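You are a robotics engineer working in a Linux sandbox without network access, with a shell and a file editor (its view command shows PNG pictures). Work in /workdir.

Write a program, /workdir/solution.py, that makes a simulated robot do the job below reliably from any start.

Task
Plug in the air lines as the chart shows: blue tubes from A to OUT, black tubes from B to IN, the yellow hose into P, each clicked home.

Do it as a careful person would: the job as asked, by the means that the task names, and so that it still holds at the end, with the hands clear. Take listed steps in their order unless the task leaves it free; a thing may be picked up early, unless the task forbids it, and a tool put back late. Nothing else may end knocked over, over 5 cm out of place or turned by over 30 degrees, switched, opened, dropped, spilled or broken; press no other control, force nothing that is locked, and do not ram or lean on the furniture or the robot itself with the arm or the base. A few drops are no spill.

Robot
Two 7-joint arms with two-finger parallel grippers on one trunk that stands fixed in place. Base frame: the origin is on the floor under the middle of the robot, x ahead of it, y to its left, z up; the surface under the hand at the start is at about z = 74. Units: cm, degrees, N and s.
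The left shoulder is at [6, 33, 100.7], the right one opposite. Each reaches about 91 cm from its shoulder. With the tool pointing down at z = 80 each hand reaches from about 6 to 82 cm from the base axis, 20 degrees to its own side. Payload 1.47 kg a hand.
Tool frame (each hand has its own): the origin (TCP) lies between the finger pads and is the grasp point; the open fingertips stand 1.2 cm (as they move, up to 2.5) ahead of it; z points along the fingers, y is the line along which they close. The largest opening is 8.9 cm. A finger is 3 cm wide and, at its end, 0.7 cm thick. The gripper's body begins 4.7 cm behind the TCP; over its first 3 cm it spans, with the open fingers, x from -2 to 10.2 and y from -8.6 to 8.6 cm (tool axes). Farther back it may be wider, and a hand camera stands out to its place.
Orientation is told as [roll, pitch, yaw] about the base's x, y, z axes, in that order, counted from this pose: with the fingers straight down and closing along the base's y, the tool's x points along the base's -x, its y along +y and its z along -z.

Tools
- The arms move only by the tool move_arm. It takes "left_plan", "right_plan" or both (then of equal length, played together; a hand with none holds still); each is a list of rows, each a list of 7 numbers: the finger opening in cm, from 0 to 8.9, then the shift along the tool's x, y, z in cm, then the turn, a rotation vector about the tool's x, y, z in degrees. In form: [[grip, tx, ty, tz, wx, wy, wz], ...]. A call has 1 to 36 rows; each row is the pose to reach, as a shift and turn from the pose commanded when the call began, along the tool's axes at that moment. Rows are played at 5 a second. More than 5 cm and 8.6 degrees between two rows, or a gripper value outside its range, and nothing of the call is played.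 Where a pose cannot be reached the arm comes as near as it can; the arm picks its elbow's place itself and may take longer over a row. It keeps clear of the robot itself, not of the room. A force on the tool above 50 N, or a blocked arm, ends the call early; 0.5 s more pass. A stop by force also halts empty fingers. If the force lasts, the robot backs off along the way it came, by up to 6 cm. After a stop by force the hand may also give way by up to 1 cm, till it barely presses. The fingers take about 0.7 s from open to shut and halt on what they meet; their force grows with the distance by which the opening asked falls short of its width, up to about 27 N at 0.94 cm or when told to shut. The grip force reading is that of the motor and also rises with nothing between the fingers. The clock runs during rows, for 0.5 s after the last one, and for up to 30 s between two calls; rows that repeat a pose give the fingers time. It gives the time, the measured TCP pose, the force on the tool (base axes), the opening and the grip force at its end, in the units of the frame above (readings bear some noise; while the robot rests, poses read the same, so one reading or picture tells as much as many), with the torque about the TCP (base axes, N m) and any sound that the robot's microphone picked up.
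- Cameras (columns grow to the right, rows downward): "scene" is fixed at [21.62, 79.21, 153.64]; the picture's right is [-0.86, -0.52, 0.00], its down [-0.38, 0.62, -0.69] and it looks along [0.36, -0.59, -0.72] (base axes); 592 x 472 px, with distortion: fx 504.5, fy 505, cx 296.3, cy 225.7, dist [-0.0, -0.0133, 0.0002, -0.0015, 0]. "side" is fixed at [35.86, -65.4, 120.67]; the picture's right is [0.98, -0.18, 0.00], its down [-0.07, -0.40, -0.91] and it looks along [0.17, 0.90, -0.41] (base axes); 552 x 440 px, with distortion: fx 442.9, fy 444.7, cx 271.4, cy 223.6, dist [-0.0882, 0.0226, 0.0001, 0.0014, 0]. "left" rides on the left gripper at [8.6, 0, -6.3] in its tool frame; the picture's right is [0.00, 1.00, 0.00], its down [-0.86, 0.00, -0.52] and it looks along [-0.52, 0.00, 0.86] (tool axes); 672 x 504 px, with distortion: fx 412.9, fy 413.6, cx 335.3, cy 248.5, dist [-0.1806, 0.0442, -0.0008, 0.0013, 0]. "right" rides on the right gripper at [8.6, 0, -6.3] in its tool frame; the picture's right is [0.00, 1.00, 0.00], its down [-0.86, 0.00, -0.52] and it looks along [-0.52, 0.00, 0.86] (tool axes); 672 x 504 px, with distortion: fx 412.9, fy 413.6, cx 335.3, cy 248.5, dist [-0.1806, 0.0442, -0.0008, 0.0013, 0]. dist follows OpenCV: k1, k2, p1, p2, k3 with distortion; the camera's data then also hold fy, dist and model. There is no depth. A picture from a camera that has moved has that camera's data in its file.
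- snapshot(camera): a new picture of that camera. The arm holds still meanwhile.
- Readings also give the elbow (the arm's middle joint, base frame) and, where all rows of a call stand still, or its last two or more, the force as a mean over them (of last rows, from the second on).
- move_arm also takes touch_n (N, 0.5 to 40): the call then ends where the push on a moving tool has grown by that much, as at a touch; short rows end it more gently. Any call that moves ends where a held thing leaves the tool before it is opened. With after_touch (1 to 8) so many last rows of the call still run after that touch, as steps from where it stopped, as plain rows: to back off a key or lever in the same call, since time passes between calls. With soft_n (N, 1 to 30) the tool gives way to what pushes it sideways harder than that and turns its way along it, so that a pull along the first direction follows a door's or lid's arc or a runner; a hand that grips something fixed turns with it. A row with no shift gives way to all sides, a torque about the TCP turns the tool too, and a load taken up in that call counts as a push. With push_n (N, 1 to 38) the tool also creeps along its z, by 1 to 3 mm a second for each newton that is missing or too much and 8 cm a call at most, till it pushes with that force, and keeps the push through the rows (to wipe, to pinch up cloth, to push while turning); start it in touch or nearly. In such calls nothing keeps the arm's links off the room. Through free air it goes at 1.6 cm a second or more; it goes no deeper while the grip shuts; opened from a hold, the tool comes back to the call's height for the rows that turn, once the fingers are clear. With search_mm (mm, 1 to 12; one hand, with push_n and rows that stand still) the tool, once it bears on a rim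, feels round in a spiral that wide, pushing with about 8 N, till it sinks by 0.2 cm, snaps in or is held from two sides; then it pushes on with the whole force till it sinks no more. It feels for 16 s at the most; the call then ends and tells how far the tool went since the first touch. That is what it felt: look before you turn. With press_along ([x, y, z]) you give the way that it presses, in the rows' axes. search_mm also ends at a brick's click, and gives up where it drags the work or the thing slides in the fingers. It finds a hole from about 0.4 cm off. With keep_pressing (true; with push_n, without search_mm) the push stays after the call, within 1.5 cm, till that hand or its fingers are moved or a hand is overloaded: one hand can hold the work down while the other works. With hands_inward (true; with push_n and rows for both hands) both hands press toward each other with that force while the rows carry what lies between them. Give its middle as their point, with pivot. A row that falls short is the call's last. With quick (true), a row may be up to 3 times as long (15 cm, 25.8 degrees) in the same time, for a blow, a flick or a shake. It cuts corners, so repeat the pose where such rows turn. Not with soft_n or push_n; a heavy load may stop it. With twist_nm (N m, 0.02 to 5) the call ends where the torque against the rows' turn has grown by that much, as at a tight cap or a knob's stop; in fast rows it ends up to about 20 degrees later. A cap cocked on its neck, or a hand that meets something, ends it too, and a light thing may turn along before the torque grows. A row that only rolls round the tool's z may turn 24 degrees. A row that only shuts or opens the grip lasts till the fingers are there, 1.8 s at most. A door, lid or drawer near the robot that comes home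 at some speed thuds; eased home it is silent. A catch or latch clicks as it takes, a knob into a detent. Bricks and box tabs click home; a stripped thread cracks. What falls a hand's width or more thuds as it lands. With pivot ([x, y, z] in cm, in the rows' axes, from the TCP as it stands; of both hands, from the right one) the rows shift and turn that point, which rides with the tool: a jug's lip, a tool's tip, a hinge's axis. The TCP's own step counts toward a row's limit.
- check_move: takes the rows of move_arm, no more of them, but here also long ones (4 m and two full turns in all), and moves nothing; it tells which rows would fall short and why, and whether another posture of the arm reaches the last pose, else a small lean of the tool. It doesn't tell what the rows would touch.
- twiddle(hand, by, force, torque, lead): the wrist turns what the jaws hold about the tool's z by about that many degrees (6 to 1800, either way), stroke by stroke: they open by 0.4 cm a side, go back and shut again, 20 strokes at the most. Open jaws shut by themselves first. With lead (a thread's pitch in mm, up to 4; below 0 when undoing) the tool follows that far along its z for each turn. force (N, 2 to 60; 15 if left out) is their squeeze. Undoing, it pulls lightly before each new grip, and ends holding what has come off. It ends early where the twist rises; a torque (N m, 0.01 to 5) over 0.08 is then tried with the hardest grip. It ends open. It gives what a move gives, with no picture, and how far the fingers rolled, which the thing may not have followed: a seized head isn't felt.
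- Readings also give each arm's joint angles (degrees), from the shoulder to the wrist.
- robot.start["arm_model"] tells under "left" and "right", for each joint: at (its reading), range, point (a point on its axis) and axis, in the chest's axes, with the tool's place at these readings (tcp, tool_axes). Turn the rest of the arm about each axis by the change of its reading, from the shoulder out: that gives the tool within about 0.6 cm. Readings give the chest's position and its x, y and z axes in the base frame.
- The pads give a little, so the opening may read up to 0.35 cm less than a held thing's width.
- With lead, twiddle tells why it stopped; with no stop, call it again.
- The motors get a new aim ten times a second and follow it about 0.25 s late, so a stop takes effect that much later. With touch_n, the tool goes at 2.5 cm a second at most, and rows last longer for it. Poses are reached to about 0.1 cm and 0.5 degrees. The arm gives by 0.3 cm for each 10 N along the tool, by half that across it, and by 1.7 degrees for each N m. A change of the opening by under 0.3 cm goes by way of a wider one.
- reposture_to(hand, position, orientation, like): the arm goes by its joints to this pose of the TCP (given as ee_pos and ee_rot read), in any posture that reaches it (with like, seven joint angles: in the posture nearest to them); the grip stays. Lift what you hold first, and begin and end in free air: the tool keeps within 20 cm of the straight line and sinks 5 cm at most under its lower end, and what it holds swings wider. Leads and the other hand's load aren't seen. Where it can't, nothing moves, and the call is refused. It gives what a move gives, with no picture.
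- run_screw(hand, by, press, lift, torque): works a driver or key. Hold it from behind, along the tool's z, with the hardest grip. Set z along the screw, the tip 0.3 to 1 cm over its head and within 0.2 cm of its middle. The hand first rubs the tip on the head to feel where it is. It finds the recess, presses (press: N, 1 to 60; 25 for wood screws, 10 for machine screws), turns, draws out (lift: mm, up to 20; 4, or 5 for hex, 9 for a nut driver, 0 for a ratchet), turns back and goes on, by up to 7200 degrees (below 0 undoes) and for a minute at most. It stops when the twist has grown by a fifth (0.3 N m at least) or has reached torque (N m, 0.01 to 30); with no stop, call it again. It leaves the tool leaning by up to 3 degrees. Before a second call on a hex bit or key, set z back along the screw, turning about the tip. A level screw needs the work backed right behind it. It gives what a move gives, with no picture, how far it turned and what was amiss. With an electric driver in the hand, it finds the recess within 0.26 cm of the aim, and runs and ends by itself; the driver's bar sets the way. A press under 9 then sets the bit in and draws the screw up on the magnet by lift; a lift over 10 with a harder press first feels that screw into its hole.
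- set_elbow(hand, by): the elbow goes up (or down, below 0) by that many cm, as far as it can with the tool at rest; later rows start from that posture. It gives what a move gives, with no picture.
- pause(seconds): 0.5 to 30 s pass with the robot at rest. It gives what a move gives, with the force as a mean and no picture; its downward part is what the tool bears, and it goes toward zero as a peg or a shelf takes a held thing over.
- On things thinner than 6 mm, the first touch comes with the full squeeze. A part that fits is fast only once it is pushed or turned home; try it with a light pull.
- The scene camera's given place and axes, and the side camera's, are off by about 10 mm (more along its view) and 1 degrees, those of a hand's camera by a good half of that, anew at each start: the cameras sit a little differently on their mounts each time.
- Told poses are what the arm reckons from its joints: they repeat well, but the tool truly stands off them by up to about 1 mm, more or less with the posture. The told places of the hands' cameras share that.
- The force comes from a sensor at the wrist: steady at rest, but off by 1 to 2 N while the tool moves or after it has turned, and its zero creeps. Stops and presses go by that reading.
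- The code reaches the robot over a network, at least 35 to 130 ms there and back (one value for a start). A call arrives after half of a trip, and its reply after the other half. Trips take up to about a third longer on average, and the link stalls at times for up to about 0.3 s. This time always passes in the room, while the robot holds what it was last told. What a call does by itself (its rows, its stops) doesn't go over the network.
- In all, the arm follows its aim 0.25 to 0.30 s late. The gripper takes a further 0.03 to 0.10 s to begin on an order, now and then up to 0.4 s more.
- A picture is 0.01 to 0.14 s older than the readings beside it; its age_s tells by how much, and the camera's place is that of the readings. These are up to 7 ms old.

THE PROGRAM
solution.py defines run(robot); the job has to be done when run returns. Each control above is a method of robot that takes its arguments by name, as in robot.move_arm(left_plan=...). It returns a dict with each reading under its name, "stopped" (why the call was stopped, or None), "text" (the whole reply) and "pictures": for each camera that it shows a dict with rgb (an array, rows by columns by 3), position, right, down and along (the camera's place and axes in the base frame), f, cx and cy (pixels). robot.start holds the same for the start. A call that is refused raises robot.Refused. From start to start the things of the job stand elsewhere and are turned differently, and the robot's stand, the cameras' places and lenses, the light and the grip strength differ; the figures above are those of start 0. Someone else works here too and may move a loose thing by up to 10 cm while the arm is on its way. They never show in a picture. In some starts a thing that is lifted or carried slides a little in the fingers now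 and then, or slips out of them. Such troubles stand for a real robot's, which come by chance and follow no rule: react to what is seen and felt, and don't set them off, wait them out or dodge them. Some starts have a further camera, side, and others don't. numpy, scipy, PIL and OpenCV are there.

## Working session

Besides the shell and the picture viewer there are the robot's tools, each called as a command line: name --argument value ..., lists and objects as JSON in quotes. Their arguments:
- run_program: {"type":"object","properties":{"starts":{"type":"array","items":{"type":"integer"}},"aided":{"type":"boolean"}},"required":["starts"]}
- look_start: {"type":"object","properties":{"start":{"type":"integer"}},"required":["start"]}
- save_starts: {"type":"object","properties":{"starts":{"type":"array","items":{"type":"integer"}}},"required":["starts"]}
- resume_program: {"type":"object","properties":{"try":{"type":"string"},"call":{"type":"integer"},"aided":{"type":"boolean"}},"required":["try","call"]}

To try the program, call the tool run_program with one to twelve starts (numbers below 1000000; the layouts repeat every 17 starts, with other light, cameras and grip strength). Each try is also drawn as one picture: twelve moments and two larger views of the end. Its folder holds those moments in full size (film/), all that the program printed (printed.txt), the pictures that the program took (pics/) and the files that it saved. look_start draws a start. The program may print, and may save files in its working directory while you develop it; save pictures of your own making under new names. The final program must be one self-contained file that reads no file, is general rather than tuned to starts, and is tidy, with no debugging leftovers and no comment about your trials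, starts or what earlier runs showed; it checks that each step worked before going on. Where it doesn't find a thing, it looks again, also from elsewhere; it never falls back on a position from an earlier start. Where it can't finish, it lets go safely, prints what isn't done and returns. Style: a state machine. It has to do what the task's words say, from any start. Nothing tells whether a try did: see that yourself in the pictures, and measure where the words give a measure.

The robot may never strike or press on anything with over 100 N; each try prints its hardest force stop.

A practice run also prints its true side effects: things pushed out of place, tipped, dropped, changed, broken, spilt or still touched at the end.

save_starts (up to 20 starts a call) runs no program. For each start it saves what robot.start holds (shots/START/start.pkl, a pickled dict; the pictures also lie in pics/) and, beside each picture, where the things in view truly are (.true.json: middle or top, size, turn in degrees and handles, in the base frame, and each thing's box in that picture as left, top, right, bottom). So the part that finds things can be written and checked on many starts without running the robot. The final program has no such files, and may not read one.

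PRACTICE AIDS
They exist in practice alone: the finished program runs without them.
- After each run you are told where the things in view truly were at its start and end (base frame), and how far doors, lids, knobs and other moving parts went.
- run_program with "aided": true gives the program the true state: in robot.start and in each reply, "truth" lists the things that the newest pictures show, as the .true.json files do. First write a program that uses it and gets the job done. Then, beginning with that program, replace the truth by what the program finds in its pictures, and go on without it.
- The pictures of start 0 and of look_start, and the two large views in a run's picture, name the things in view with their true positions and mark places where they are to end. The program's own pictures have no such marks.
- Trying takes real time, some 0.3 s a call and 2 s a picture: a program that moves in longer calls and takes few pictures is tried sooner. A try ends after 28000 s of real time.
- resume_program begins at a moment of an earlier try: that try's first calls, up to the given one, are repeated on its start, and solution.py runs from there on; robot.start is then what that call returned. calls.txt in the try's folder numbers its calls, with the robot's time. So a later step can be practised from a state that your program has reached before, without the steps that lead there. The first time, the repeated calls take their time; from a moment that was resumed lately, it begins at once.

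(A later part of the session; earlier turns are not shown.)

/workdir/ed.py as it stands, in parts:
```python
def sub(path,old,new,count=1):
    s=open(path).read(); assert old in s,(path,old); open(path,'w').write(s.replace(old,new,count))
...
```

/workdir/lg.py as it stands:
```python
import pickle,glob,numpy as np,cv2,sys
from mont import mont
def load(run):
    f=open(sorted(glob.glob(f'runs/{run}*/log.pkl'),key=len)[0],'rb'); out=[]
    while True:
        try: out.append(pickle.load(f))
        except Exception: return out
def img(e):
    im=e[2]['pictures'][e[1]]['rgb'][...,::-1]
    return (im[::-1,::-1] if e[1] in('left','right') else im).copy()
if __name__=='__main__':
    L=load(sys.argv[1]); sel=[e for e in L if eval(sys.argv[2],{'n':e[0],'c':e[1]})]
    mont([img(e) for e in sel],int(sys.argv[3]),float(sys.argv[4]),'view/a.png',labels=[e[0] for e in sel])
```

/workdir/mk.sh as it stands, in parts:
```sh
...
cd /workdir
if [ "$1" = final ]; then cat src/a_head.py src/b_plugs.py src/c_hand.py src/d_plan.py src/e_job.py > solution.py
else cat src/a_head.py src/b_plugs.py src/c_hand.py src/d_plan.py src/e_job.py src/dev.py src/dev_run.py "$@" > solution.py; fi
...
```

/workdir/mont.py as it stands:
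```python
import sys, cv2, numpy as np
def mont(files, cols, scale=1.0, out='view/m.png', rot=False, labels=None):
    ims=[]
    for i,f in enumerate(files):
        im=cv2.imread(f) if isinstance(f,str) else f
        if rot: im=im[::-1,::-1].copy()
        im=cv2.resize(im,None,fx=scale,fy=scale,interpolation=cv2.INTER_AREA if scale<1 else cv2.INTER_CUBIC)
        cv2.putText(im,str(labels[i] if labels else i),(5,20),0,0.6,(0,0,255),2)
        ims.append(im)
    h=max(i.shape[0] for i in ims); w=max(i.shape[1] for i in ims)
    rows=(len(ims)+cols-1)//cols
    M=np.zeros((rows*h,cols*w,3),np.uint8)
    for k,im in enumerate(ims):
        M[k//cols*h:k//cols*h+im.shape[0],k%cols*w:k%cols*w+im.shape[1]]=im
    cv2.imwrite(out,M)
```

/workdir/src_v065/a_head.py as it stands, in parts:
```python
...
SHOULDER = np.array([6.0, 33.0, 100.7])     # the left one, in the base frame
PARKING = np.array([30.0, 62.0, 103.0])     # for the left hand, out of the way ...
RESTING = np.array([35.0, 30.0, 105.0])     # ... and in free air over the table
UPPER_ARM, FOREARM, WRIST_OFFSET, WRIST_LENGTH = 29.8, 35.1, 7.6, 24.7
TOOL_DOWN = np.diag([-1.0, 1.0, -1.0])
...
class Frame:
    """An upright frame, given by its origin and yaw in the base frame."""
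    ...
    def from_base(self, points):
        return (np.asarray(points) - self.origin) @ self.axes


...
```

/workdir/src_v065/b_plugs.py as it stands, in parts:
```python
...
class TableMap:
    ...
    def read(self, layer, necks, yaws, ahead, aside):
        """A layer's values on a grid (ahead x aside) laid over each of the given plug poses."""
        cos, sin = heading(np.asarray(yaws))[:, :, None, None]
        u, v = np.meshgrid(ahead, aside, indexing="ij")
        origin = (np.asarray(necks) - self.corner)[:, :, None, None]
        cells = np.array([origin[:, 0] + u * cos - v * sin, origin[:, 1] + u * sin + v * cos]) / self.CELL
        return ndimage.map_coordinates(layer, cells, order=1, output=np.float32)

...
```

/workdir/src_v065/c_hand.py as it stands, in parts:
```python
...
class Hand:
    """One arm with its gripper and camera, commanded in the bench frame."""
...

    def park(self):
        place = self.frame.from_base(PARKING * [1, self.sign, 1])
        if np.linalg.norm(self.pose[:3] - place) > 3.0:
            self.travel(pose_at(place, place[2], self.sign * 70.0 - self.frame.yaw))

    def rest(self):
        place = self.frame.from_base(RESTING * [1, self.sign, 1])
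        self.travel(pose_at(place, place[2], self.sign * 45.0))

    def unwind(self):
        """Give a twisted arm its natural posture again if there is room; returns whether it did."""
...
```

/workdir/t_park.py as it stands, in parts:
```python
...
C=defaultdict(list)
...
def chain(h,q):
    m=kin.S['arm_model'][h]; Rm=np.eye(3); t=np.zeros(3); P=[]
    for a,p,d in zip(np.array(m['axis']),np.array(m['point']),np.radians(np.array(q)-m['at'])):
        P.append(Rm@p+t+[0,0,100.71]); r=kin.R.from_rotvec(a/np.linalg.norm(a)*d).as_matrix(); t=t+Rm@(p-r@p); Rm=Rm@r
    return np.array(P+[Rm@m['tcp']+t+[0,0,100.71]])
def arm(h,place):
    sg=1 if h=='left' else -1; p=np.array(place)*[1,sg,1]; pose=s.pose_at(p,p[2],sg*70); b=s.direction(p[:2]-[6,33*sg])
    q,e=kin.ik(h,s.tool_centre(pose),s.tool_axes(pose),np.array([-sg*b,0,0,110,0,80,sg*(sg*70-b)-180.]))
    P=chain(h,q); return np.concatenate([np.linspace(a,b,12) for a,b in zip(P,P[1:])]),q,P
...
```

View /workdir/runs/065_start247/film.png

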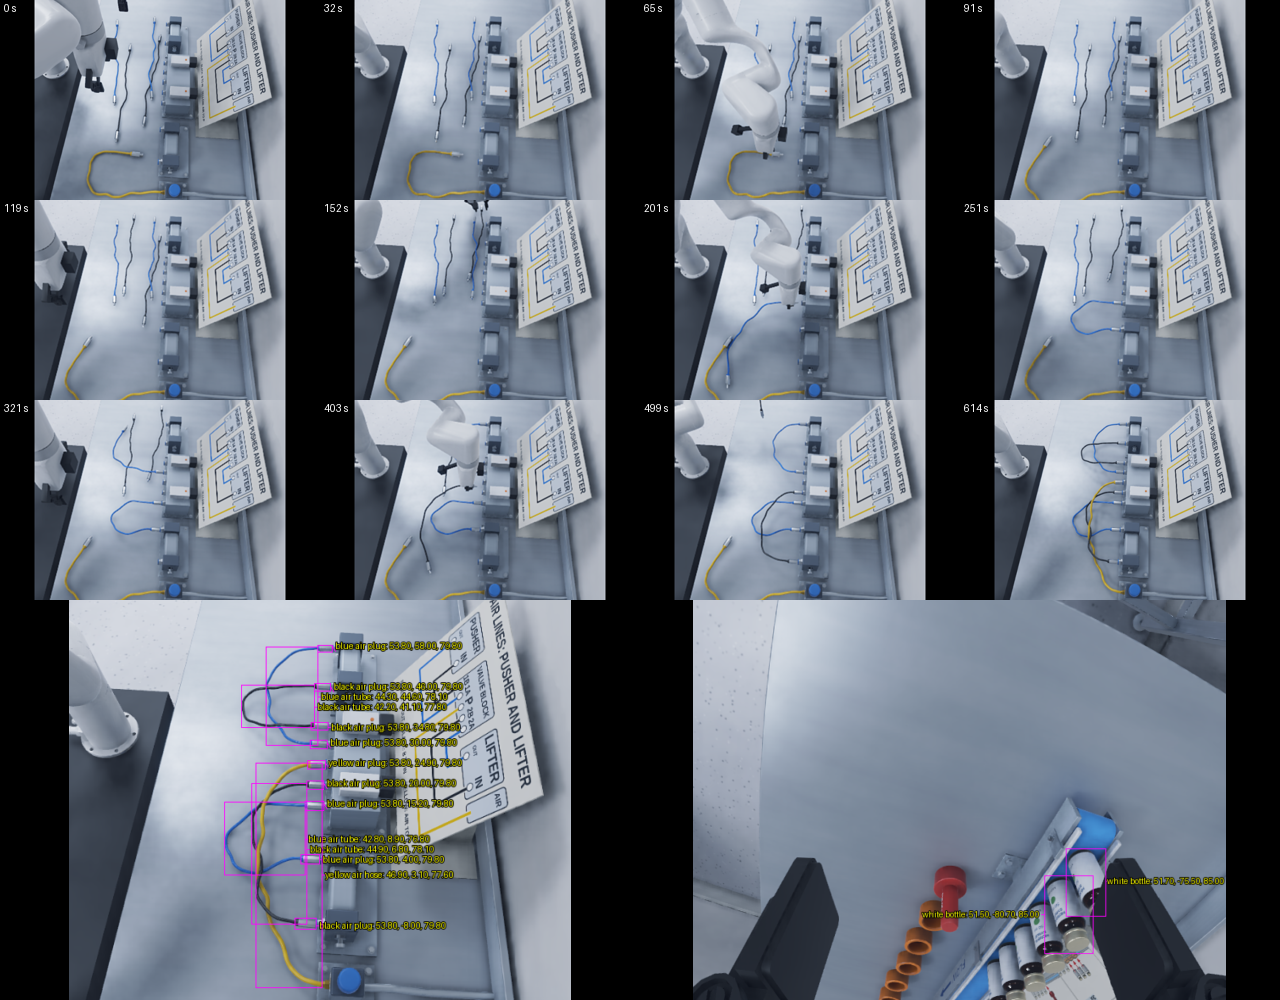

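```bash
cd /workdir; cat > t_park2.py <<'E'
import glob,json,re,ast,numpy as np,kin,solution as s
exec(open('t_park.py').read().split('cands=')[0])
from lg import load
# left hand poses near the right side, from the logs
pts=[]
for f in glob.glob('runs/0(59|60)*/dev.txt')+glob.glob('runs/059*/dev.txt')+glob.glob('runs/060*/dev.txt'):
    for l in open(f):
        m=re.search(r'real=\d+ l n=\d+ (\[.*?\]) .* q (\[.*?\])',l)
        if m and ast.literal_eval(m.group(1))[1]<0:
            q=ast.literal_eval(m.group(2)); P=chain('left',q); p,A=kin.fk('left',q)
            hand=[p+A@np.array(v) for v in [(11,0,-7),(11,0,-10),(0,8.6,-6),(0,-8.6,-6),(0,0,2)]]
            pts.append(np.concatenate([np.linspace(a,b,6) for a,b in zip(P,P[1:])]+[hand]))
print(len(pts))
for c in [(30,62,103),(56,60,103),(52,64,103),(50,66,106),(48,62,103),(56,64,106)]:
    a,q,P=arm('right',c); p,A=kin.fk('right',q); a2=np.r_[a,[p+A@np.array(v) for v in [(11,0,-7),(11,0,-10),(0,8.6,-6),(0,-8.6,-6)]]]
    d=np.array([np.linalg.norm(x[:,None]-a2,axis=2).min() for x in pts])
    a0=arm('right',(30,62,103))[0]
    cl=sorted(round(max(np.linalg.norm(z[:,None]-np.array(v),axis=2).min() for z in(a,a0))) for v in C.values())
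    print(c,np.sort(d)[:6].round(),cl[:14])
E
python3 t_park2.py
```

```text
675
(30, 62, 103) [18. 19. 20. 22. 22. 22.] [2, 4, 4, 5, 6, 7, 7, 7, 7, 7, 7, 8, 8, 8]
(56, 60, 103) [18. 19. 19. 19. 19. 19.] [7, 10, 12, 13, 13, 14, 16, 16, 17, 17, 17, 17, 17, 18]
(52, 64, 103) [18. 19. 20. 21. 21. 21.] [7, 8, 10, 12, 12, 13, 13, 13, 14, 14, 14, 14, 14, 14]
(50, 66, 106) [18. 19. 20. 22. 22. 22.] [7, 7, 10, 11, 11, 12, 13, 13, 13, 13, 13, 13, 13, 13]
(48, 62, 103) [18. 19. 20. 21. 21. 21.] [7, 8, 10, 11, 11, 11, 12, 12, 12, 13, 13, 13, 14, 14]
(56, 64, 106) [18. 18. 20. 20. 20. 21.] [7, 9, 10, 13, 14, 14, 14, 14, 15, 15, 16, 16, 16, 16]
```

```bash
cd /workdir; python3 - <<'E'
from ed import *
sub('src/a_head.py','''PARKING = np.array([30.0, 62.0, 103.0])     # for the left hand, out of the way ...
RESTING = np.array([35.0, 30.0, 105.0])     # ... and in free air over the table
''','''RESTING = np.array([35.0, 30.0, 105.0])     # for the left hand, in free air over the table ...
PARKING = np.array([[30.0, 62.0, 103.0], [56.0, 60.0, 103.0]])      # ... and out of the way
''')
sub('src/c_hand.py','''    def park(self):
        place = self.frame.from_base(PARKING * [1, self.sign, 1])
''','''    def park(self):
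        """Get out of the other arm's way, to a place that is clear of the room's cameras."""
        def clearance(place):
            arm = np.linspace(SHOULDER * [1, self.sign, 1], place, 8) + [0.0, 0.0, 15.0]
            return min(np.linalg.norm(arm[:, None] - cameras, axis=2).min(), 20.0)

        pictures = self.robot.start["pictures"]
        cameras = np.array([pictures[name]["position"] for name in ("scene", "side") if name in pictures])
        place = self.frame.from_base(max(PARKING * [1, self.sign, 1], key=clearance))
''')
E
./mk.sh final; awk 'length>120{print FILENAME": "FNR}' solution.py
python3 - <<'E'
import glob,pickle,numpy as np,solution as s,ast,re
for f in sorted(glob.glob('/workdir/shots/*/start.pkl'))[:40]:
    class R: start=pickle.load(open(f,'rb'))
    out=[]
    for side in('left','right'):
        h=s.Hand(R,side); h.frame=s.Frame((0,0,74)); h.travel=lambda p:out.append(p.round().tolist()); h.park()
    print(f.split('/')[-2],sorted(R.start['pictures']),out)
src=open('/workdir/solution.py').read(); t=ast.parse(src)
names=set()
for n in ast.walk(t):
    if isinstance(n,(ast.FunctionDef,ast.ClassDef)): names.add(n.name)
    if isinstance(n,ast.Name) and isinstance(n.ctx,ast.Store): names.add(n.id)
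    if isinstance(n,ast.alias): names.add(n.asname or n.name)
    if isinstance(n,ast.Attribute) and isinstance(n.ctx,ast.Store): names.add(n.attr)
    if isinstance(n,ast.arg): names.add(n.arg)
print([n for n in names if len(re.findall(r'\b'+re.escape(n)+r'\b',src))<2])
E
grep -n -i -E 'start [0-9]|trial|truth|debug|open\(' solution.py
```

```text
0 ['left', 'right', 'scene', 'side'] [[30.0, 62.0, 29.0, 70.0, 0.0, 0.0], [56.0, -60.0, 29.0, -70.0, 0.0, 0.0]]
1 ['left', 'right', 'scene', 'side'] [[30.0, 62.0, 29.0, 70.0, 0.0, 0.0], [30.0, -62.0, 29.0, -70.0, 0.0, 0.0]]
10 ['left', 'right', 'scene', 'side'] [[30.0, 62.0, 29.0, 70.0, 0.0, 0.0], [56.0, -60.0, 29.0, -70.0, 0.0, 0.0]]
11 ['left', 'right', 'scene', 'side'] [[30.0, 62.0, 29.0, 70.0, 0.0, 0.0], [56.0, -60.0, 29.0, -70.0, 0.0, 0.0]]
12 ['left', 'right', 'scene', 'side'] [[30.0, 62.0, 29.0, 70.0, 0.0, 0.0], [30.0, -62.0, 29.0, -70.0, 0.0, 0.0]]
13 ['left', 'right', 'scene', 'side'] [[30.0, 62.0, 29.0, 70.0, 0.0, 0.0], [56.0, -60.0, 29.0, -70.0, 0.0, 0.0]]
14 ['left', 'right', 'scene', 'side'] [[30.0, 62.0, 29.0, 70.0, 0.0, 0.0], [30.0, -62.0, 29.0, -70.0, 0.0, 0.0]]
15 ['left', 'right', 'scene', 'side'] [[30.0, 62.0, 29.0, 70.0, 0.0, 0.0], [56.0, -60.0, 29.0, -70.0, 0.0, 0.0]]
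16 ['left', 'right', 'scene', 'side'] [[30.0, 62.0, 29.0, 70.0, 0.0, 0.0], [30.0, -62.0, 29.0, -70.0, 0.0, 0.0]]
17 ['left', 'right', 'scene', 'side'] [[30.0, 62.0, 29.0, 70.0, 0.0, 0.0], [30.0, -62.0, 29.0, -70.0, 0.0, 0.0]]
18 ['left', 'right', 'scene', 'side'] [[30.0, 62.0, 29.0, 70.0, 0.0, 0.0], [56.0, -60.0, 29.0, -70.0, 0.0, 0.0]]
19 ['left', 'right', 'scene', 'side'] [[30.0, 62.0, 29.0, 70.0, 0.0, 0.0], [30.0, -62.0, 29.0, -70.0, 0.0, 0.0]]
2 ['left', 'right', 'scene', 'side'] [[30.0, 62.0, 29.0, 70.0, 0.0, 0.0], [56.0, -60.0, 29.0, -70.0, 0.0, 0.0]]
20 ['left', 'right', 'scene', 'side'] [[30.0, 62.0, 29.0, 70.0, 0.0, 0.0], [56.0, -60.0, 29.0, -70.0, 0.0, 0.0]]
21 ['left', 'right', 'scene', 'side'] [[30.0, 62.0, 29.0, 70.0, 0.0, 0.0], [30.0, -62.0, 29.0, -70.0, 0.0, 0.0]]
22 ['left', 'right', 'scene', 'side'] [[30.0, 62.0, 29.0, 70.0, 0.0, 0.0], [30.0, -62.0, 29.0, -70.0, 0.0, 0.0]]
23 ['left', 'right', 'scene', 'side'] [[30.0, 62.0, 29.0, 70.0, 0.0, 0.0], [30.0, -62.0, 29.0, -70.0, 0.0, 0.0]]
24 ['left', 'right', 'scene', 'side'] [[30.0, 62.0, 29.0, 70.0, 0.0, 0.0], [30.0, -62.0, 29.0, -70.0, 0.0, 0.0]]
25 ['left', 'right', 'scene', 'side'] [[30.0, 62.0, 29.0, 70.0, 0.0, 0.0], [30.0, -62.0, 29.0, -70.0, 0.0, 0.0]]
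26 ['left', 'right', 'scene', 'side'] [[30.0, 62.0, 29.0, 70.0, 0.0, 0.0], [30.0, -62.0, 29.0, -70.0, 0.0, 0.0]]
27 ['left', 'right', 'scene', 'side'] [[30.0, 62.0, 29.0, 70.0, 0.0, 0.0], [56.0, -60.0, 29.0, -70.0, 0.0, 0.0]]
28 ['left', 'right', 'scene', 'side'] [[30.0, 62.0, 29.0, 70.0, 0.0, 0.0], [56.0, -60.0, 29.0, -70.0, 0.0, 0.0]]
29 ['left', 'right', 'scene', 'side'] [[30.0, 62.0, 29.0, 70.0, 0.0, 0.0], [30.0, -62.0, 29.0, -70.0, 0.0, 0.0]]
3 ['left', 'right', 'scene', 'side'] [[30.0, 62.0, 29.0, 70.0, 0.0, 0.0], [56.0, -60.0, 29.0, -70.0, 0.0, 0.0]]
30 ['left', 'right', 'scene', 'side'] [[30.0, 62.0, 29.0, 70.0, 0.0, 0.0], [56.0, -60.0, 29.0, -70.0, 0.0, 0.0]]
31 ['left', 'right', 'scene', 'side'] [[30.0, 62.0, 29.0, 70.0, 0.0, 0.0], [56.0, -60.0, 29.0, -70.0, 0.0, 0.0]]
32 ['left', 'right', 'scene', 'side'] [[30.0, 62.0, 29.0, 70.0, 0.0, 0.0], [56.0, -60.0, 29.0, -70.0, 0.0, 0.0]]
33 ['left', 'right', 'scene', 'side'] [[30.0, 62.0, 29.0, 70.0, 0.0, 0.0], [56.0, -60.0, 29.0, -70.0, 0.0, 0.0]]
38 ['left', 'right', 'scene', 'side'] [[30.0, 62.0, 29.0, 70.0, 0.0, 0.0], [56.0, -60.0, 29.0, -70.0, 0.0, 0.0]]
4 ['left', 'right', 'scene', 'side'] [[30.0, 62.0, 29.0, 70.0, 0.0, 0.0], [30.0, -62.0, 29.0, -70.0, 0.0, 0.0]]
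41 ['left', 'right', 'scene', 'side'] [[30.0, 62.0, 29.0, 70.0, 0.0, 0.0], [30.0, -62.0, 29.0, -70.0, 0.0, 0.0]]
5 ['left', 'right', 'scene', 'side'] [[30.0, 62.0, 29.0, 70.0, 0.0, 0.0], [30.0, -62.0, 29.0, -70.0, 0.0, 0.0]]
50 ['left', 'right', 'scene', 'side'] [[30.0, 62.0, 29.0, 70.0, 0.0, 0.0], [56.0, -60.0, 29.0, -70.0, 0.0, 0.0]]
6 ['left', 'right', 'scene', 'side'] [[30.0, 62.0, 29.0, 70.0, 0.0, 0.0], [56.0, -60.0, 29.0, -70.0, 0.0, 0.0]]
7 ['left', 'right', 'scene', 'side'] [[30.0, 62.0, 29.0, 70.0, 0.0, 0.0], [30.0, -62.0, 29.0, -70.0, 0.0, 0.0]]
8 ['left', 'right', 'scene', 'side'] [[30.0, 62.0, 29.0, 70.0, 0.0, 0.0], [56.0, -60.0, 29.0, -70.0, 0.0, 0.0]]
9 ['left', 'right', 'scene', 'side'] [[30.0, 62.0, 29.0, 70.0, 0.0, 0.0], [56.0, -60.0, 29.0, -70.0, 0.0, 0.0]]
['insert', 'finish', 'inspect', 'pick', 'recover', 'carry', 'lay_out', 'calibrate', 'put_down', 'find_bench', 'choose']
```

run_program --starts '[258,259,261,263,264,265,266,267,268,270,271,273]'

```text
start 258: the program ran to its end; ended at 579 s after 267 calls; force stops 0; side effects: none; picture: runs/066_start258/film.png
truly, at the start (base frame, cm): blue air tube middle [32.4, 32.5, 74.4]; blue air plug middle [35.3, 10.3, 74.7], turned -173.0 degrees; blue air plug middle [29.6, 54.7, 74.7], turned 7.0 degrees; black air tube middle [45.7, 44.4, 74.4]; black air plug middle [42.7, 22.3, 74.7], turned 173.0 degrees; black air plug middle [48.4, 66.6, 74.7], turned -7.0 degrees; blue air tube middle [47.5, 24.7, 74.4]; blue air plug middle [44.9, 2.6, 74.7], turned 173.0 degrees; blue air plug middle [49.7, 47.0, 74.7], turned -6.0 degrees; black air tube middle [56.7, 39.3, 74.4]; black air plug middle [58.4, 17.1, 74.7], turned -176.0 degrees; black air plug middle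 [55.0, 61.6, 74.7], turned 4.0 degrees; yellow air hose middle [44.8, -12.1, 74.8]; yellow air plug middle [51.6, 0.9, 74.8], turned -95.0 degrees
truly, at the end (base frame, cm): blue air tube middle [49.4, 44.6, 78.1]; blue air plug middle [58.9, 58.0, 79.8], turned -90.0 degrees; blue air plug middle [58.9, 30.0, 79.8], turned -91.0 degrees; black air tube middle [47.2, 41.1, 77.8]; black air plug middle [58.9, 46.0, 79.8], turned -90.0 degrees; black air plug middle [58.9, 34.8, 79.8], turned -90.0 degrees; blue air tube middle [47.7, 9.1, 76.8]; blue air plug middle [58.8, 4.0, 79.8], turned -90.0 degrees; blue air plug middle [58.9, 15.2, 79.8], turned -90.0 degrees; black air tube middle [49.7, 6.4, 78.0]; black air plug middle [58.8, -8.0, 79.8], turned -91.0 degrees; black air plug middle [58.9, 20.0, 79.8], turned -90.0 degrees; yellow air hose middle [51.8, 2.6, 77.6]; yellow air plug middle [58.8, 24.9, 79.8], turned -87.0 degrees; white bottle middle [56.7, -75.5, 85.0], turned -61.0 degrees; white bottle middle [56.4, -80.7, 85.0], turned -90.0 degrees
All air lines are plugged in.

start 259: the program ran to its end; ended at 670 s after 301 calls; force stops 0; side effects: none; picture: runs/066_start259/film.png
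truly, at the start (base frame, cm): blue air tube middle [43.0, 31.3, 74.6]; blue air plug middle [45.4, 9.1, 74.7], turned -174.0 degrees; blue air plug middle [41.9, 53.5, 74.7], turned -1.0 degrees; black air tube middle [42.2, 18.9, 74.4]; black air plug middle [39.4, -3.3, 74.7], turned 176.0 degrees; black air plug middle [47.7, 40.4, 74.7], turned -22.0 degrees; blue air tube middle [55.9, 30.0, 74.6]; blue air plug middle [50.9, 8.4, 74.7], turned 171.0 degrees; blue air plug middle [61.9, 51.6, 74.7], turned -17.0 degrees; black air tube middle [53.7, 17.7, 74.4]; black air plug middle [49.5, -3.3, 74.7], turned 152.0 degrees; black air plug middle [46.2, 36.7, 75.5], turned 39.0 degrees; yellow air hose middle [50.6, -23.3, 74.8]; yellow air plug middle [59.4, -15.0, 74.8], turned -90.0 degrees
truly, at the end (base frame, cm): blue air tube middle [52.6, 0.6, 76.9]; blue air plug middle [63.8, -6.0, 79.8], turned -89.0 degrees; blue air plug middle [63.8, 5.2, 79.8], turned -91.0 degrees; black air tube middle [52.2, 31.0, 78.0]; black air plug middle [63.9, 36.0, 79.8], turned -90.0 degrees; black air plug middle [63.8, 24.8, 79.8], turned -90.0 degrees; blue air tube middle [54.5, 33.8, 78.2]; blue air plug middle [63.8, 20.0, 79.8], turned -91.0 degrees; blue air plug middle [63.8, 47.9, 79.8], turned -89.0 degrees; black air tube middle [54.8, -3.3, 78.2]; black air plug middle [63.8, -18.0, 79.8], turned -91.0 degrees; black air plug middle [63.8, 10.0, 79.8], turned -90.0 degrees; yellow air hose middle [56.8, -7.0, 77.7]; yellow air plug middle [63.8, 14.8, 79.8], turned -86.0 degrees; white bottle middle [61.7, -85.5, 85.0], turned -61.0 degrees
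All air lines are plugged in.

start 261: the program ran to its end; ended at 725 s after 318 calls; force stops 0; side effects: none; picture: runs/066_start261/film.png
truly, at the start (base frame, cm): blue air tube middle [43.6, 25.7, 74.4]; blue air plug middle [39.3, 3.7, 74.7], turned 171.0 degrees; blue air plug middle [48.9, 47.4, 74.7], turned -13.0 degrees; black air tube middle [43.9, 11.7, 74.4]; black air plug middle [39.9, -10.3, 74.7], turned 171.0 degrees; black air plug middle [46.8, 33.9, 74.7], turned -4.0 degrees; blue air tube middle [59.4, 15.5, 74.4]; blue air plug middle [64.0, -6.1, 74.7], turned -175.0 degrees; blue air plug middle [49.7, 35.3, 74.7], turned 33.0 degrees; black air tube middle [56.8, 18.2, 74.6]; black air plug middle [57.0, -4.1, 74.7], turned -175.0 degrees; black air plug middle [57.8, 40.5, 74.7], turned -3.0 degrees; yellow air hose middle [51.9, -24.2, 74.8]; yellow air plug middle [62.3, -13.8, 74.8], turned -91.0 degrees
truly, at the end (base frame, cm): blue air tube middle [52.6, -4.3, 76.9]; blue air plug middle [63.8, -11.0, 79.8], turned -90.0 degrees; blue air plug middle [63.8, 0.2, 79.8], turned -91.0 degrees; black air tube middle [55.0, -8.1, 78.3]; black air plug middle [63.8, -23.0, 79.8], turned -91.0 degrees; black air plug middle [63.8, 5.0, 79.8], turned -90.0 degrees; blue air tube middle [54.6, 28.8, 77.9]; blue air plug middle [63.8, 15.0, 79.7], turned -92.0 degrees; blue air plug middle [63.9, 43.0, 79.8], turned -90.0 degrees; black air tube middle [52.3, 24.5, 77.7]; black air plug middle [63.9, 31.0, 79.8], turned -90.0 degrees; black air plug middle [63.9, 19.8, 79.8], turned -90.0 degrees; yellow air hose middle [56.9, -12.0, 77.8]; yellow air plug middle [63.8, 9.9, 79.8], turned -86.0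 degrees
All air lines are plugged in.

start 263: the program ran to its end; ended at 666 s after 308 calls; force stops 0; side effects: none; picture: runs/066_start263/film.png
truly, at the start (base frame, cm): blue air tube middle [36.3, 26.4, 74.4]; blue air plug middle [36.7, 4.1, 74.7], turned -179.0 degrees; blue air plug middle [36.0, 48.8, 74.7], turned 1.0 degrees; black air tube middle [41.9, 23.5, 74.4]; black air plug middle [42.9, 1.1, 74.7], turned -177.0 degrees; black air plug middle [40.6, 45.8, 74.7], turned 3.0 degrees; blue air tube middle [58.8, 36.7, 74.4]; blue air plug middle [58.4, 14.4, 74.7], turned 180.0 degrees; blue air plug middle [58.7, 59.1, 74.7], turned 0.0 degrees; black air tube middle [51.5, 21.6, 74.4]; black air plug middle [52.9, -0.7, 74.7], turned -176.0 degrees; black air plug middle [50.0, 43.9, 74.7], turned 4.0 degrees; yellow air hose middle [46.1, -18.4, 74.8]; yellow air plug middle [55.7, -10.5, 74.8], turned -90.0 degrees; air line chart middle [82.6, 21.5, 91.6], turned -92.0 degrees
truly, at the end (base frame, cm): blue air tube middle [47.6, 5.7, 77.0]; blue air plug middle [58.8, -1.0, 79.8], turned -90.0 degrees; blue air plug middle [58.8, 10.2, 79.8], turned -91.0 degrees; black air tube middle [50.0, 2.0, 78.3]; black air plug middle [58.8, -13.0, 79.8], turned -91.0 degrees; black air plug middle [58.8, 15.0, 79.8], turned -90.0 degrees; blue air tube middle [49.2, 38.8, 78.1]; blue air plug middle [58.9, 53.0, 79.8], turned -89.0 degrees; blue air plug middle [58.8, 25.0, 79.8], turned -91.0 degrees; black air tube middle [47.3, 34.6, 77.9]; black air plug middle [58.9, 41.0, 79.8], turned -90.0 degrees; black air plug middle [58.8, 29.8, 79.8], turned -90.0 degrees; yellow air hose middle [51.9, -2.0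, 77.8]; yellow air plug middle [58.8, 19.9, 79.8], turned -86.0 degrees; white bottle middle [56.7, -80.5, 85.0], turned -61.0 degrees; white bottle middle [56.4, -85.7, 85.0], turned -90.0 degrees
All air lines are plugged in.

start 264: the program ran to its end; ended at 633 s after 290 calls; force stops 0; side effects: none; picture: runs/066_start264/film.png
truly, at the start (base frame, cm): blue air tube middle [32.6, 40.1, 74.4]; blue air plug middle [35.2, 17.8, 74.7], turned -173.0 degrees; blue air plug middle [30.1, 62.3, 74.7], turned 7.0 degrees; black air tube middle [38.6, 24.5, 74.4]; black air plug middle [38.5, 2.2, 74.7], turned 180.0 degrees; black air plug middle [38.5, 46.9, 74.7], turned 0.0 degrees; blue air tube middle [49.5, 43.4, 74.5]; blue air plug middle [50.7, 21.2, 74.8], turned -171.0 degrees; blue air plug middle [49.0, 65.8, 74.7], turned 0.0 degrees; black air tube middle [50.4, 31.3, 74.4]; black air plug middle [48.5, 9.1, 74.7], turned 176.0 degrees; black air plug middle [52.4, 53.6, 74.7], turned -5.0 degrees; yellow air hose middle [39.6, -13.1, 74.8]; yellow air plug middle [47.0, -4.5, 74.8], turned -93.0 degrees; air line chart middle [77.8, 25.0, 91.6], turned -90.0 degrees
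truly, at the end (base frame, cm): blue air tube middle [44.4, 44.5, 78.1]; blue air plug middle [53.9, 58.0, 79.8], turned -90.0 degrees; blue air plug middle [53.9, 30.0, 79.8], turned -91.0 degrees; black air tube middle [45.0, 7.0, 78.2]; black air plug middle [53.8, -8.0, 79.8], turned -91.0 degrees; black air plug middle [53.8, 20.0, 79.8], turned -89.0 degrees; blue air tube middle [42.8, 8.9, 76.9]; blue air plug middle [53.8, 4.0, 79.8], turned -90.0 degrees; blue air plug middle [53.9, 15.2, 79.8], turned -91.0 degrees; black air tube middle [42.3, 39.7, 77.7]; black air plug middle [53.9, 46.0, 79.8], turned -91.0 degrees; black air plug middle [53.9, 34.8, 79.8], turned -90.0 degrees; yellow air hose middle [47.0, 3.1, 77.7]; yellow air plug middle [53.8, 24.9, 79.8], turned -86.0 degrees; white bottle middle [51.7, -75.5, 85.0], turned -61.0 degrees; white bottle middle [51.4, -80.7, 85.0], turned -90.0 degrees
All air lines are plugged in.

start 265: the program ran to its end; ended at 638 s after 299 calls; force stops 0; side effects: none; picture: runs/066_start265/film.png
truly, at the start (base frame, cm): blue air tube middle [41.5, 24.3, 74.4]; blue air plug middle [42.5, 2.2, 74.7], turned 177.0 degrees; blue air plug middle [39.5, 46.5, 74.7], turned 2.0 degrees; black air tube middle [42.1, 31.9, 74.6]; black air plug middle [36.6, 10.6, 74.7], turned 157.0 degrees; black air plug middle [42.0, 54.0, 74.7], turned 8.0 degrees; blue air tube middle [52.5, 26.1, 74.4]; blue air plug middle [48.9, 4.1, 74.7], turned 171.0 degrees; blue air plug middle [55.0, 48.4, 74.7], turned -4.0 degrees; black air tube middle [56.8, 43.2, 74.4]; black air plug middle [58.7, 20.9, 74.7], turned -175.0 degrees; black air plug middle [54.7, 65.4, 74.7], turned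 5.0 degrees; yellow air hose middle [44.6, -12.9, 74.8]; yellow air plug middle [52.0, -3.5, 74.8], turned -89.0 degrees
truly, at the end (base frame, cm): blue air tube middle [47.6, 11.0, 77.0]; blue air plug middle [58.8, 4.0, 79.8], turned -90.0 degrees; blue air plug middle [58.8, 15.2, 79.8], turned -91.0 degrees; black air tube middle [47.2, 41.1, 77.8]; black air plug middle [58.8, 46.0, 79.8], turned -90.0 degrees; black air plug middle [58.8, 34.8, 79.8], turned -90.0 degrees; blue air tube middle [49.2, 43.9, 77.9]; blue air plug middle [58.8, 58.0, 79.8], turned -90.0 degrees; blue air plug middle [58.8, 30.0, 79.7], turned -92.0 degrees; black air tube middle [50.0, 6.7, 77.5]; black air plug middle [58.8, -8.0, 79.8], turned -91.0 degrees; black air plug middle [58.8, 20.0, 79.7], turned -90.0 degrees; yellow air hose middle [51.9, 3.1, 77.4]; yellow air plug middle [58.8, 24.9, 79.8], turned -86.0 degrees; white bottle middle [56.7, -75.5, 85.0], turned -61.0 degrees; white bottle middle [56.5, -80.7, 85.0], turned -90.0 degrees
All air lines are plugged in.

start 266: the program ran to its end; ended at 586 s after 272 calls; force stops 0; side effects: none; picture: runs/066_start266/film.png
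truly, at the start (base frame, cm): blue air tube middle [40.4, 18.1, 74.4]; blue air plug middle [41.3, -4.2, 74.7], turned -178.0 degrees; blue air plug middle [39.6, 40.4, 74.7], turned 2.0 degrees; black air tube middle [45.5, 5.8, 74.4]; black air plug middle [44.4, -16.5, 74.7], turned 178.0 degrees; black air plug middle [46.3, 28.1, 74.7], turned -2.0 degrees; blue air tube middle [60.2, 20.9, 74.4]; blue air plug middle [63.6, -1.2, 74.7], turned -171.0 degrees; blue air plug middle [55.9, 42.8, 74.7], turned 10.0 degrees; black air tube middle [58.8, 10.9, 74.4]; black air plug middle [59.7, -11.5, 74.7], turned -178.0 degrees; black air plug middle [58.7, 33.3, 74.8], turned 0.0 degrees; yellow air hose middle [50.7, -29.2, 74.8]; yellow air plug middle [59.3, -18.5, 74.8], turned -95.0 degrees
truly, at the end (base frame, cm): blue air tube middle [52.6, -9.4, 76.8]; blue air plug middle [63.8, -16.0, 79.8], turned -90.0 degrees; blue air plug middle [63.8, -4.8, 79.7], turned -91.0 degrees; black air tube middle [52.2, 21.1, 77.7]; black air plug middle [63.8, 26.0, 79.8], turned -90.0 degrees; black air plug middle [63.8, 14.8, 79.8], turned -90.0 degrees; blue air tube middle [54.2, 23.8, 77.9]; blue air plug middle [63.8, 38.0, 79.8], turned -90.0 degrees; blue air plug middle [63.8, 10.0, 79.7], turned -91.0 degrees; black air tube middle [54.9, -13.2, 78.2]; black air plug middle [63.8, -28.0, 79.8], turned -91.0 degrees; black air plug middle [63.8, 0.0, 79.8], turned -89.0 degrees; yellow air hose middle [56.9, -17.0, 77.7]; yellow air plug middle [63.8, 4.9, 79.8], turned -86.0 degrees; white bottle middle [61.7, -95.5, 85.0], turned -61.0 degrees
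All air lines are plugged in.

start 267: the program ran to its end; ended at 850 s after 407 calls; force stops 0; side effects: none; picture: runs/066_start267/film.png
truly, at the start (base frame, cm): blue air tube middle [29.0, 13.2, 74.4]; blue air plug middle [33.2, -8.7, 74.7], turned -169.0 degrees; blue air plug middle [24.8, 35.2, 74.7], turned 11.0 degrees; black air tube middle [39.3, 29.3, 74.4]; black air plug middle [37.5, 7.0, 74.7], turned 176.0 degrees; black air plug middle [40.7, 51.6, 74.7], turned -4.0 degrees; blue air tube middle [47.9, 19.6, 74.4]; blue air plug middle [42.1, -1.9, 74.7], turned 167.0 degrees; blue air plug middle [52.3, 41.4, 74.7], turned -9.0 degrees; black air tube middle [46.5, 28.1, 74.5]; black air plug middle [49.9, 6.2, 74.8], turned -166.0 degrees; black air plug middle [45.9, 50.5, 74.7], turned -3.0 degrees; yellow air hose middle [41.7, -21.6, 74.8]; yellow air plug middle [52.2, -14.2, 74.8], turned -97.0 degrees
truly, at the end (base frame, cm): blue air tube middle [44.3, 34.6, 78.2]; blue air plug middle [53.8, 20.0, 79.8], turned -92.0 degrees; blue air plug middle [53.9, 48.0, 79.8], turned -89.0 degrees; black air tube middle [45.0, -3.1, 78.3]; black air plug middle [53.8, -18.0, 79.8], turned -91.0 degrees; black air plug middle [53.8, 10.0, 79.8], turned -90.0 degrees; blue air tube middle [42.4, -0.8, 76.8]; blue air plug middle [53.8, 5.2, 79.8], turned -90.0 degrees; blue air plug middle [53.7, -6.0, 79.8], turned -90.0 degrees; black air tube middle [42.3, 31.2, 78.0]; black air plug middle [53.9, 36.0, 79.8], turned 90.0 degrees; black air plug middle [53.8, 24.8, 79.7], turned 85.0 degrees; yellow air hose middle [46.9, -7.0, 77.8]; yellow air plug middle [53.8, 14.9, 79.8], turned -86.0 degrees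; white bottle middle [51.7, -85.5, 85.0], turned -61.0 degrees; white bottle middle [51.4, -90.7, 85.0], turned -90.0 degrees
pick: the fingers closed without the blue plug
All air lines are plugged in.

start 268: the program ran to its end; ended at 586 s after 272 calls; force stops 0; side effects: none; picture: runs/066_start268/film.png
truly, at the start (base frame, cm): blue air tube middle [43.4, 21.8, 74.4]; blue air plug middle [38.9, -0.1, 74.7], turned 168.0 degrees; blue air plug middle [48.0, 43.6, 74.7], turned -12.0 degrees; black air tube middle [44.2, 2.8, 74.4]; black air plug middle [40.3, -19.3, 74.7], turned 170.0 degrees; black air plug middle [47.8, 24.8, 74.7], turned -10.0 degrees; blue air tube middle [53.4, 17.0, 74.4]; blue air plug middle [53.3, -5.3, 74.7], turned -180.0 degrees; blue air plug middle [53.1, 39.4, 74.7], turned 0.0 degrees; black air tube middle [61.2, 23.7, 74.4]; black air plug middle [59.1, 1.4, 74.7], turned 174.0 degrees; black air plug middle [63.4, 45.9, 74.7], turned -6.0 degrees; yellow air hose middle [50.6, -32.6, 74.8]; yellow air plug middle [59.6, -22.8, 74.8], turned -83.0 degrees
truly, at the end (base frame, cm): blue air tube middle [54.4, 24.5, 78.0]; blue air plug middle [63.9, 38.0, 79.8], turned -90.0 degrees; blue air plug middle [63.8, 10.0, 79.8], turned -91.0 degrees; black air tube middle [55.0, -13.1, 78.2]; black air plug middle [63.8, -28.0, 79.8], turned -91.0 degrees; black air plug middle [63.8, -0.1, 79.8], turned -89.0 degrees; blue air tube middle [52.8, -11.3, 76.8]; blue air plug middle [63.8, -16.1, 79.8], turned -90.0 degrees; blue air plug middle [63.8, -4.8, 79.8], turned -90.0 degrees; black air tube middle [52.3, 19.7, 77.8]; black air plug middle [63.9, 26.0, 79.8], turned -90.0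 degrees; black air plug middle [63.8, 14.8, 79.8], turned -90.0 degrees; yellow air hose middle [56.9, -16.9, 77.7]; yellow air plug middle [63.8, 4.9, 79.8], turned -86.0 degrees
All air lines are plugged in.

start 270: the program ran to its end; ended at 633 s after 299 calls; force stops 0; side effects: none; picture: runs/066_start270/film.png
truly, at the start (base frame, cm): blue air tube middle [42.3, 33.4, 74.4]; blue air plug middle [40.1, 11.1, 74.7], turned 176.0 degrees; blue air plug middle [44.9, 55.7, 74.7], turned -6.0 degrees; black air tube middle [47.4, 14.5, 74.4]; black air plug middle [47.8, -7.7, 74.7], turned 175.0 degrees; black air plug middle [43.7, 36.4, 74.7], turned 11.0 degrees; blue air tube middle [55.2, 29.9, 74.4]; blue air plug middle [54.7, 7.6, 74.7], turned 179.0 degrees; blue air plug middle [55.2, 52.3, 74.7], turned -1.0 degrees; black air tube middle [45.7, 16.9, 74.6]; black air plug middle [42.4, -5.1, 74.7], turned 175.0 degrees; black air plug middle [50.5, 38.7, 74.7], turned -15.0 degrees; yellow air hose middle [46.7, -22.8, 74.8]; yellow air plug middle [57.2, -15.6, 74.8], turned -92.0 degrees; air line chart middle [82.7, 13.1, 91.6], turned -89.0 degrees
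truly, at the end (base frame, cm): blue air tube middle [47.6, 0.7, 76.8]; blue air plug middle [58.8, -6.0, 79.8], turned -90.0 degrees; blue air plug middle [58.8, 5.2, 79.8], turned -90.0 degrees; black air tube middle [47.2, 30.5, 78.1]; black air plug middle [58.9, 36.0, 79.8], turned -90.0 degrees; black air plug middle [58.9, 24.8, 79.8], turned 91.0 degrees; blue air tube middle [49.2, 33.7, 78.0]; blue air plug middle [58.9, 48.0, 79.8], turned -90.0 degrees; blue air plug middle [58.8, 20.0, 79.7], turned -91.0 degrees; black air tube middle [49.8, -3.4, 78.1]; black air plug middle [58.8, -18.0, 79.8], turned -91.0 degrees; black air plug middle [58.8, 10.0, 79.8], turned -90.0 degrees; yellow air hose middle [51.8, -7.0, 77.6]; yellow air plug middle [58.8, 14.8, 79.8], turned -86.0 degrees; white bottle middle [56.7, -85.5, 85.0], turned -61.0 degrees; white bottle middle [56.4, -90.7, 85.0], turned -90.0 degrees
All air lines are plugged in.

start 271: the program ran to its end; ended at 574 s after 273 calls; force stops 0; side effects: none; picture: runs/066_start271/film.png
truly, at the start (base frame, cm): blue air tube middle [37.7, 14.8, 74.4]; blue air plug middle [38.0, -7.5, 74.7], turned -179.0 degrees; blue air plug middle [37.4, 37.2, 74.7], turned 1.0 degrees; black air tube middle [42.4, 14.3, 74.4]; black air plug middle [39.8, -7.9, 74.7], turned 172.0 degrees; black air plug middle [43.4, 36.6, 74.7], turned -1.0 degrees; blue air tube middle [45.6, 12.1, 74.4]; blue air plug middle [43.4, -10.0, 74.7], turned 175.0 degrees; blue air plug middle [47.1, 34.4, 74.7], turned -5.0 degrees; black air tube middle [55.6, 22.1, 74.4]; black air plug middle [59.1, 0.0, 74.7], turned -171.0 degrees; black air plug middle [52.1, 44.2, 74.7],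 turned 9.0 degrees; yellow air hose middle [45.0, -25.0, 74.8]; yellow air plug middle [52.7, -13.0, 74.8], turned -87.0 degrees
truly, at the end (base frame, cm): blue air tube middle [49.4, 29.5, 78.0]; blue air plug middle [58.9, 43.0, 79.8], turned -90.0 degrees; blue air plug middle [58.9, 15.0, 79.8], turned -91.0 degrees; black air tube middle [50.0, -8.1, 78.2]; black air plug middle [58.8, -23.0, 79.8], turned -91.0 degrees; black air plug middle [58.8, 4.9, 79.8], turned -89.0 degrees; blue air tube middle [47.8, -6.2, 76.8]; blue air plug middle [58.8, -11.0, 79.8], turned -90.0 degrees; blue air plug middle [58.8, 0.2, 79.8], turned -90.0 degrees; black air tube middle [47.3, 24.5, 77.8]; black air plug middle [58.9, 31.0, 79.8], turned -92.0 degrees; black air plug middle [58.8, 19.8, 79.8], turned -90.0 degrees; yellow air hose middle [52.0, -11.9, 77.7]; yellow air plug middle [58.8, 9.9, 79.8], turned -87.0 degrees; white bottle middle [56.7, -90.5, 85.0], turned -61.0 degrees; white bottle middle [56.4, -95.7, 85.0], turned -90.0 degrees
All air lines are plugged in.

start 273: the program ran to its end; ended at 709 s after 332 calls; force stops 0; side effects: none; picture: runs/066_start273/film.png
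truly, at the start (base frame, cm): blue air tube middle [30.3, 30.1, 74.4]; blue air plug middle [32.8, 7.9, 74.7], turned -173.0 degrees; blue air plug middle [27.8, 52.3, 74.7], turned 7.0 degrees; black air tube middle [46.1, 39.7, 74.7]; black air plug middle [43.6, 17.7, 74.7], turned 168.0 degrees; black air plug middle [47.2, 61.8, 74.7], turned -5.0 degrees; blue air tube middle [46.8, 36.5, 74.7]; blue air plug middle [53.7, 15.5, 74.7], turned -156.0 degrees; blue air plug middle [40.4, 57.8, 74.7], turned 21.0 degrees; black air tube middle [50.3, 31.9, 74.4]; black air plug middle [50.1, 9.6, 74.7], turned -179.0 degrees; black air plug middle [50.2, 54.2, 74.7], turned 2.0 degrees; yellow air hose middle [41.5, -10.6, 74.8]; yellow air plug middle [51.5, -1.7, 74.8], turned -97.0 degrees
truly, at the end (base frame, cm): blue air tube middle [42.6, 10.7, 76.9]; blue air plug middle [53.8, 4.0, 79.8], turned -90.0 degrees; blue air plug middle [53.8, 15.2, 79.8], turned -91.0 degrees; black air tube middle [42.2, 39.7, 78.2]; black air plug middle [53.8, 34.8, 79.8], turned 90.0 degrees; black air plug middle [53.8, 46.0, 79.8], turned 90.0 degrees; blue air tube middle [44.2, 43.8, 78.0]; blue air plug middle [53.8, 58.0, 79.8], turned -90.0 degrees; blue air plug middle [53.8, 30.0, 79.8], turned -90.0 degrees; black air tube middle [44.8, 6.7, 78.2]; black air plug middle [53.8, -8.0, 79.8], turned -91.0 degrees; black air plug middle [53.8, 20.0, 79.8], turned -90.0 degrees; yellow air hose middle [46.9, 3.0, 77.7]; yellow air plug middle [53.8, 24.9, 79.8], turned -86.0 degrees; white bottle middle [51.7, -75.5, 85.0], turned -61.0 degrees; white bottle middle [51.5, -80.7, 85.0], turned -90.0 degrees
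All air lines are plugged in.
```

```bash
cd /workdir; cmp solution.py runs/066_start267/solution.py && echo same file; mkdir -p src_v066 && cp src/*.py src_v066/; python3 - <<'E'
import glob,cv2
from mont import mont
ims=[];lab=[]
for d in sorted(glob.glob('runs/066_start*')):
    fs=sorted(sorted(glob.glob(d+'/pics/*.png'))[-2:],key=lambda f:'right' in f)
    for f in fs: ims.append(cv2.imread(f)[::-1,::-1][150:].copy()); lab.append(d[-3:])
mont(ims,4,0.56,'view/ends.png',labels=lab)
fs=sorted(glob.glob('runs/066_start267/pics/*.png')); print(len(fs))
sel=[f for f in fs if 'left' in f or 'right' in f][10:58]
mont([cv2.imread(f)[::-1,::-1].copy() for f in sel],8,0.29,'view/s267.png',labels=[f.split('/')[-1][:5] for f in sel])
E
```

```text
same file
98
```

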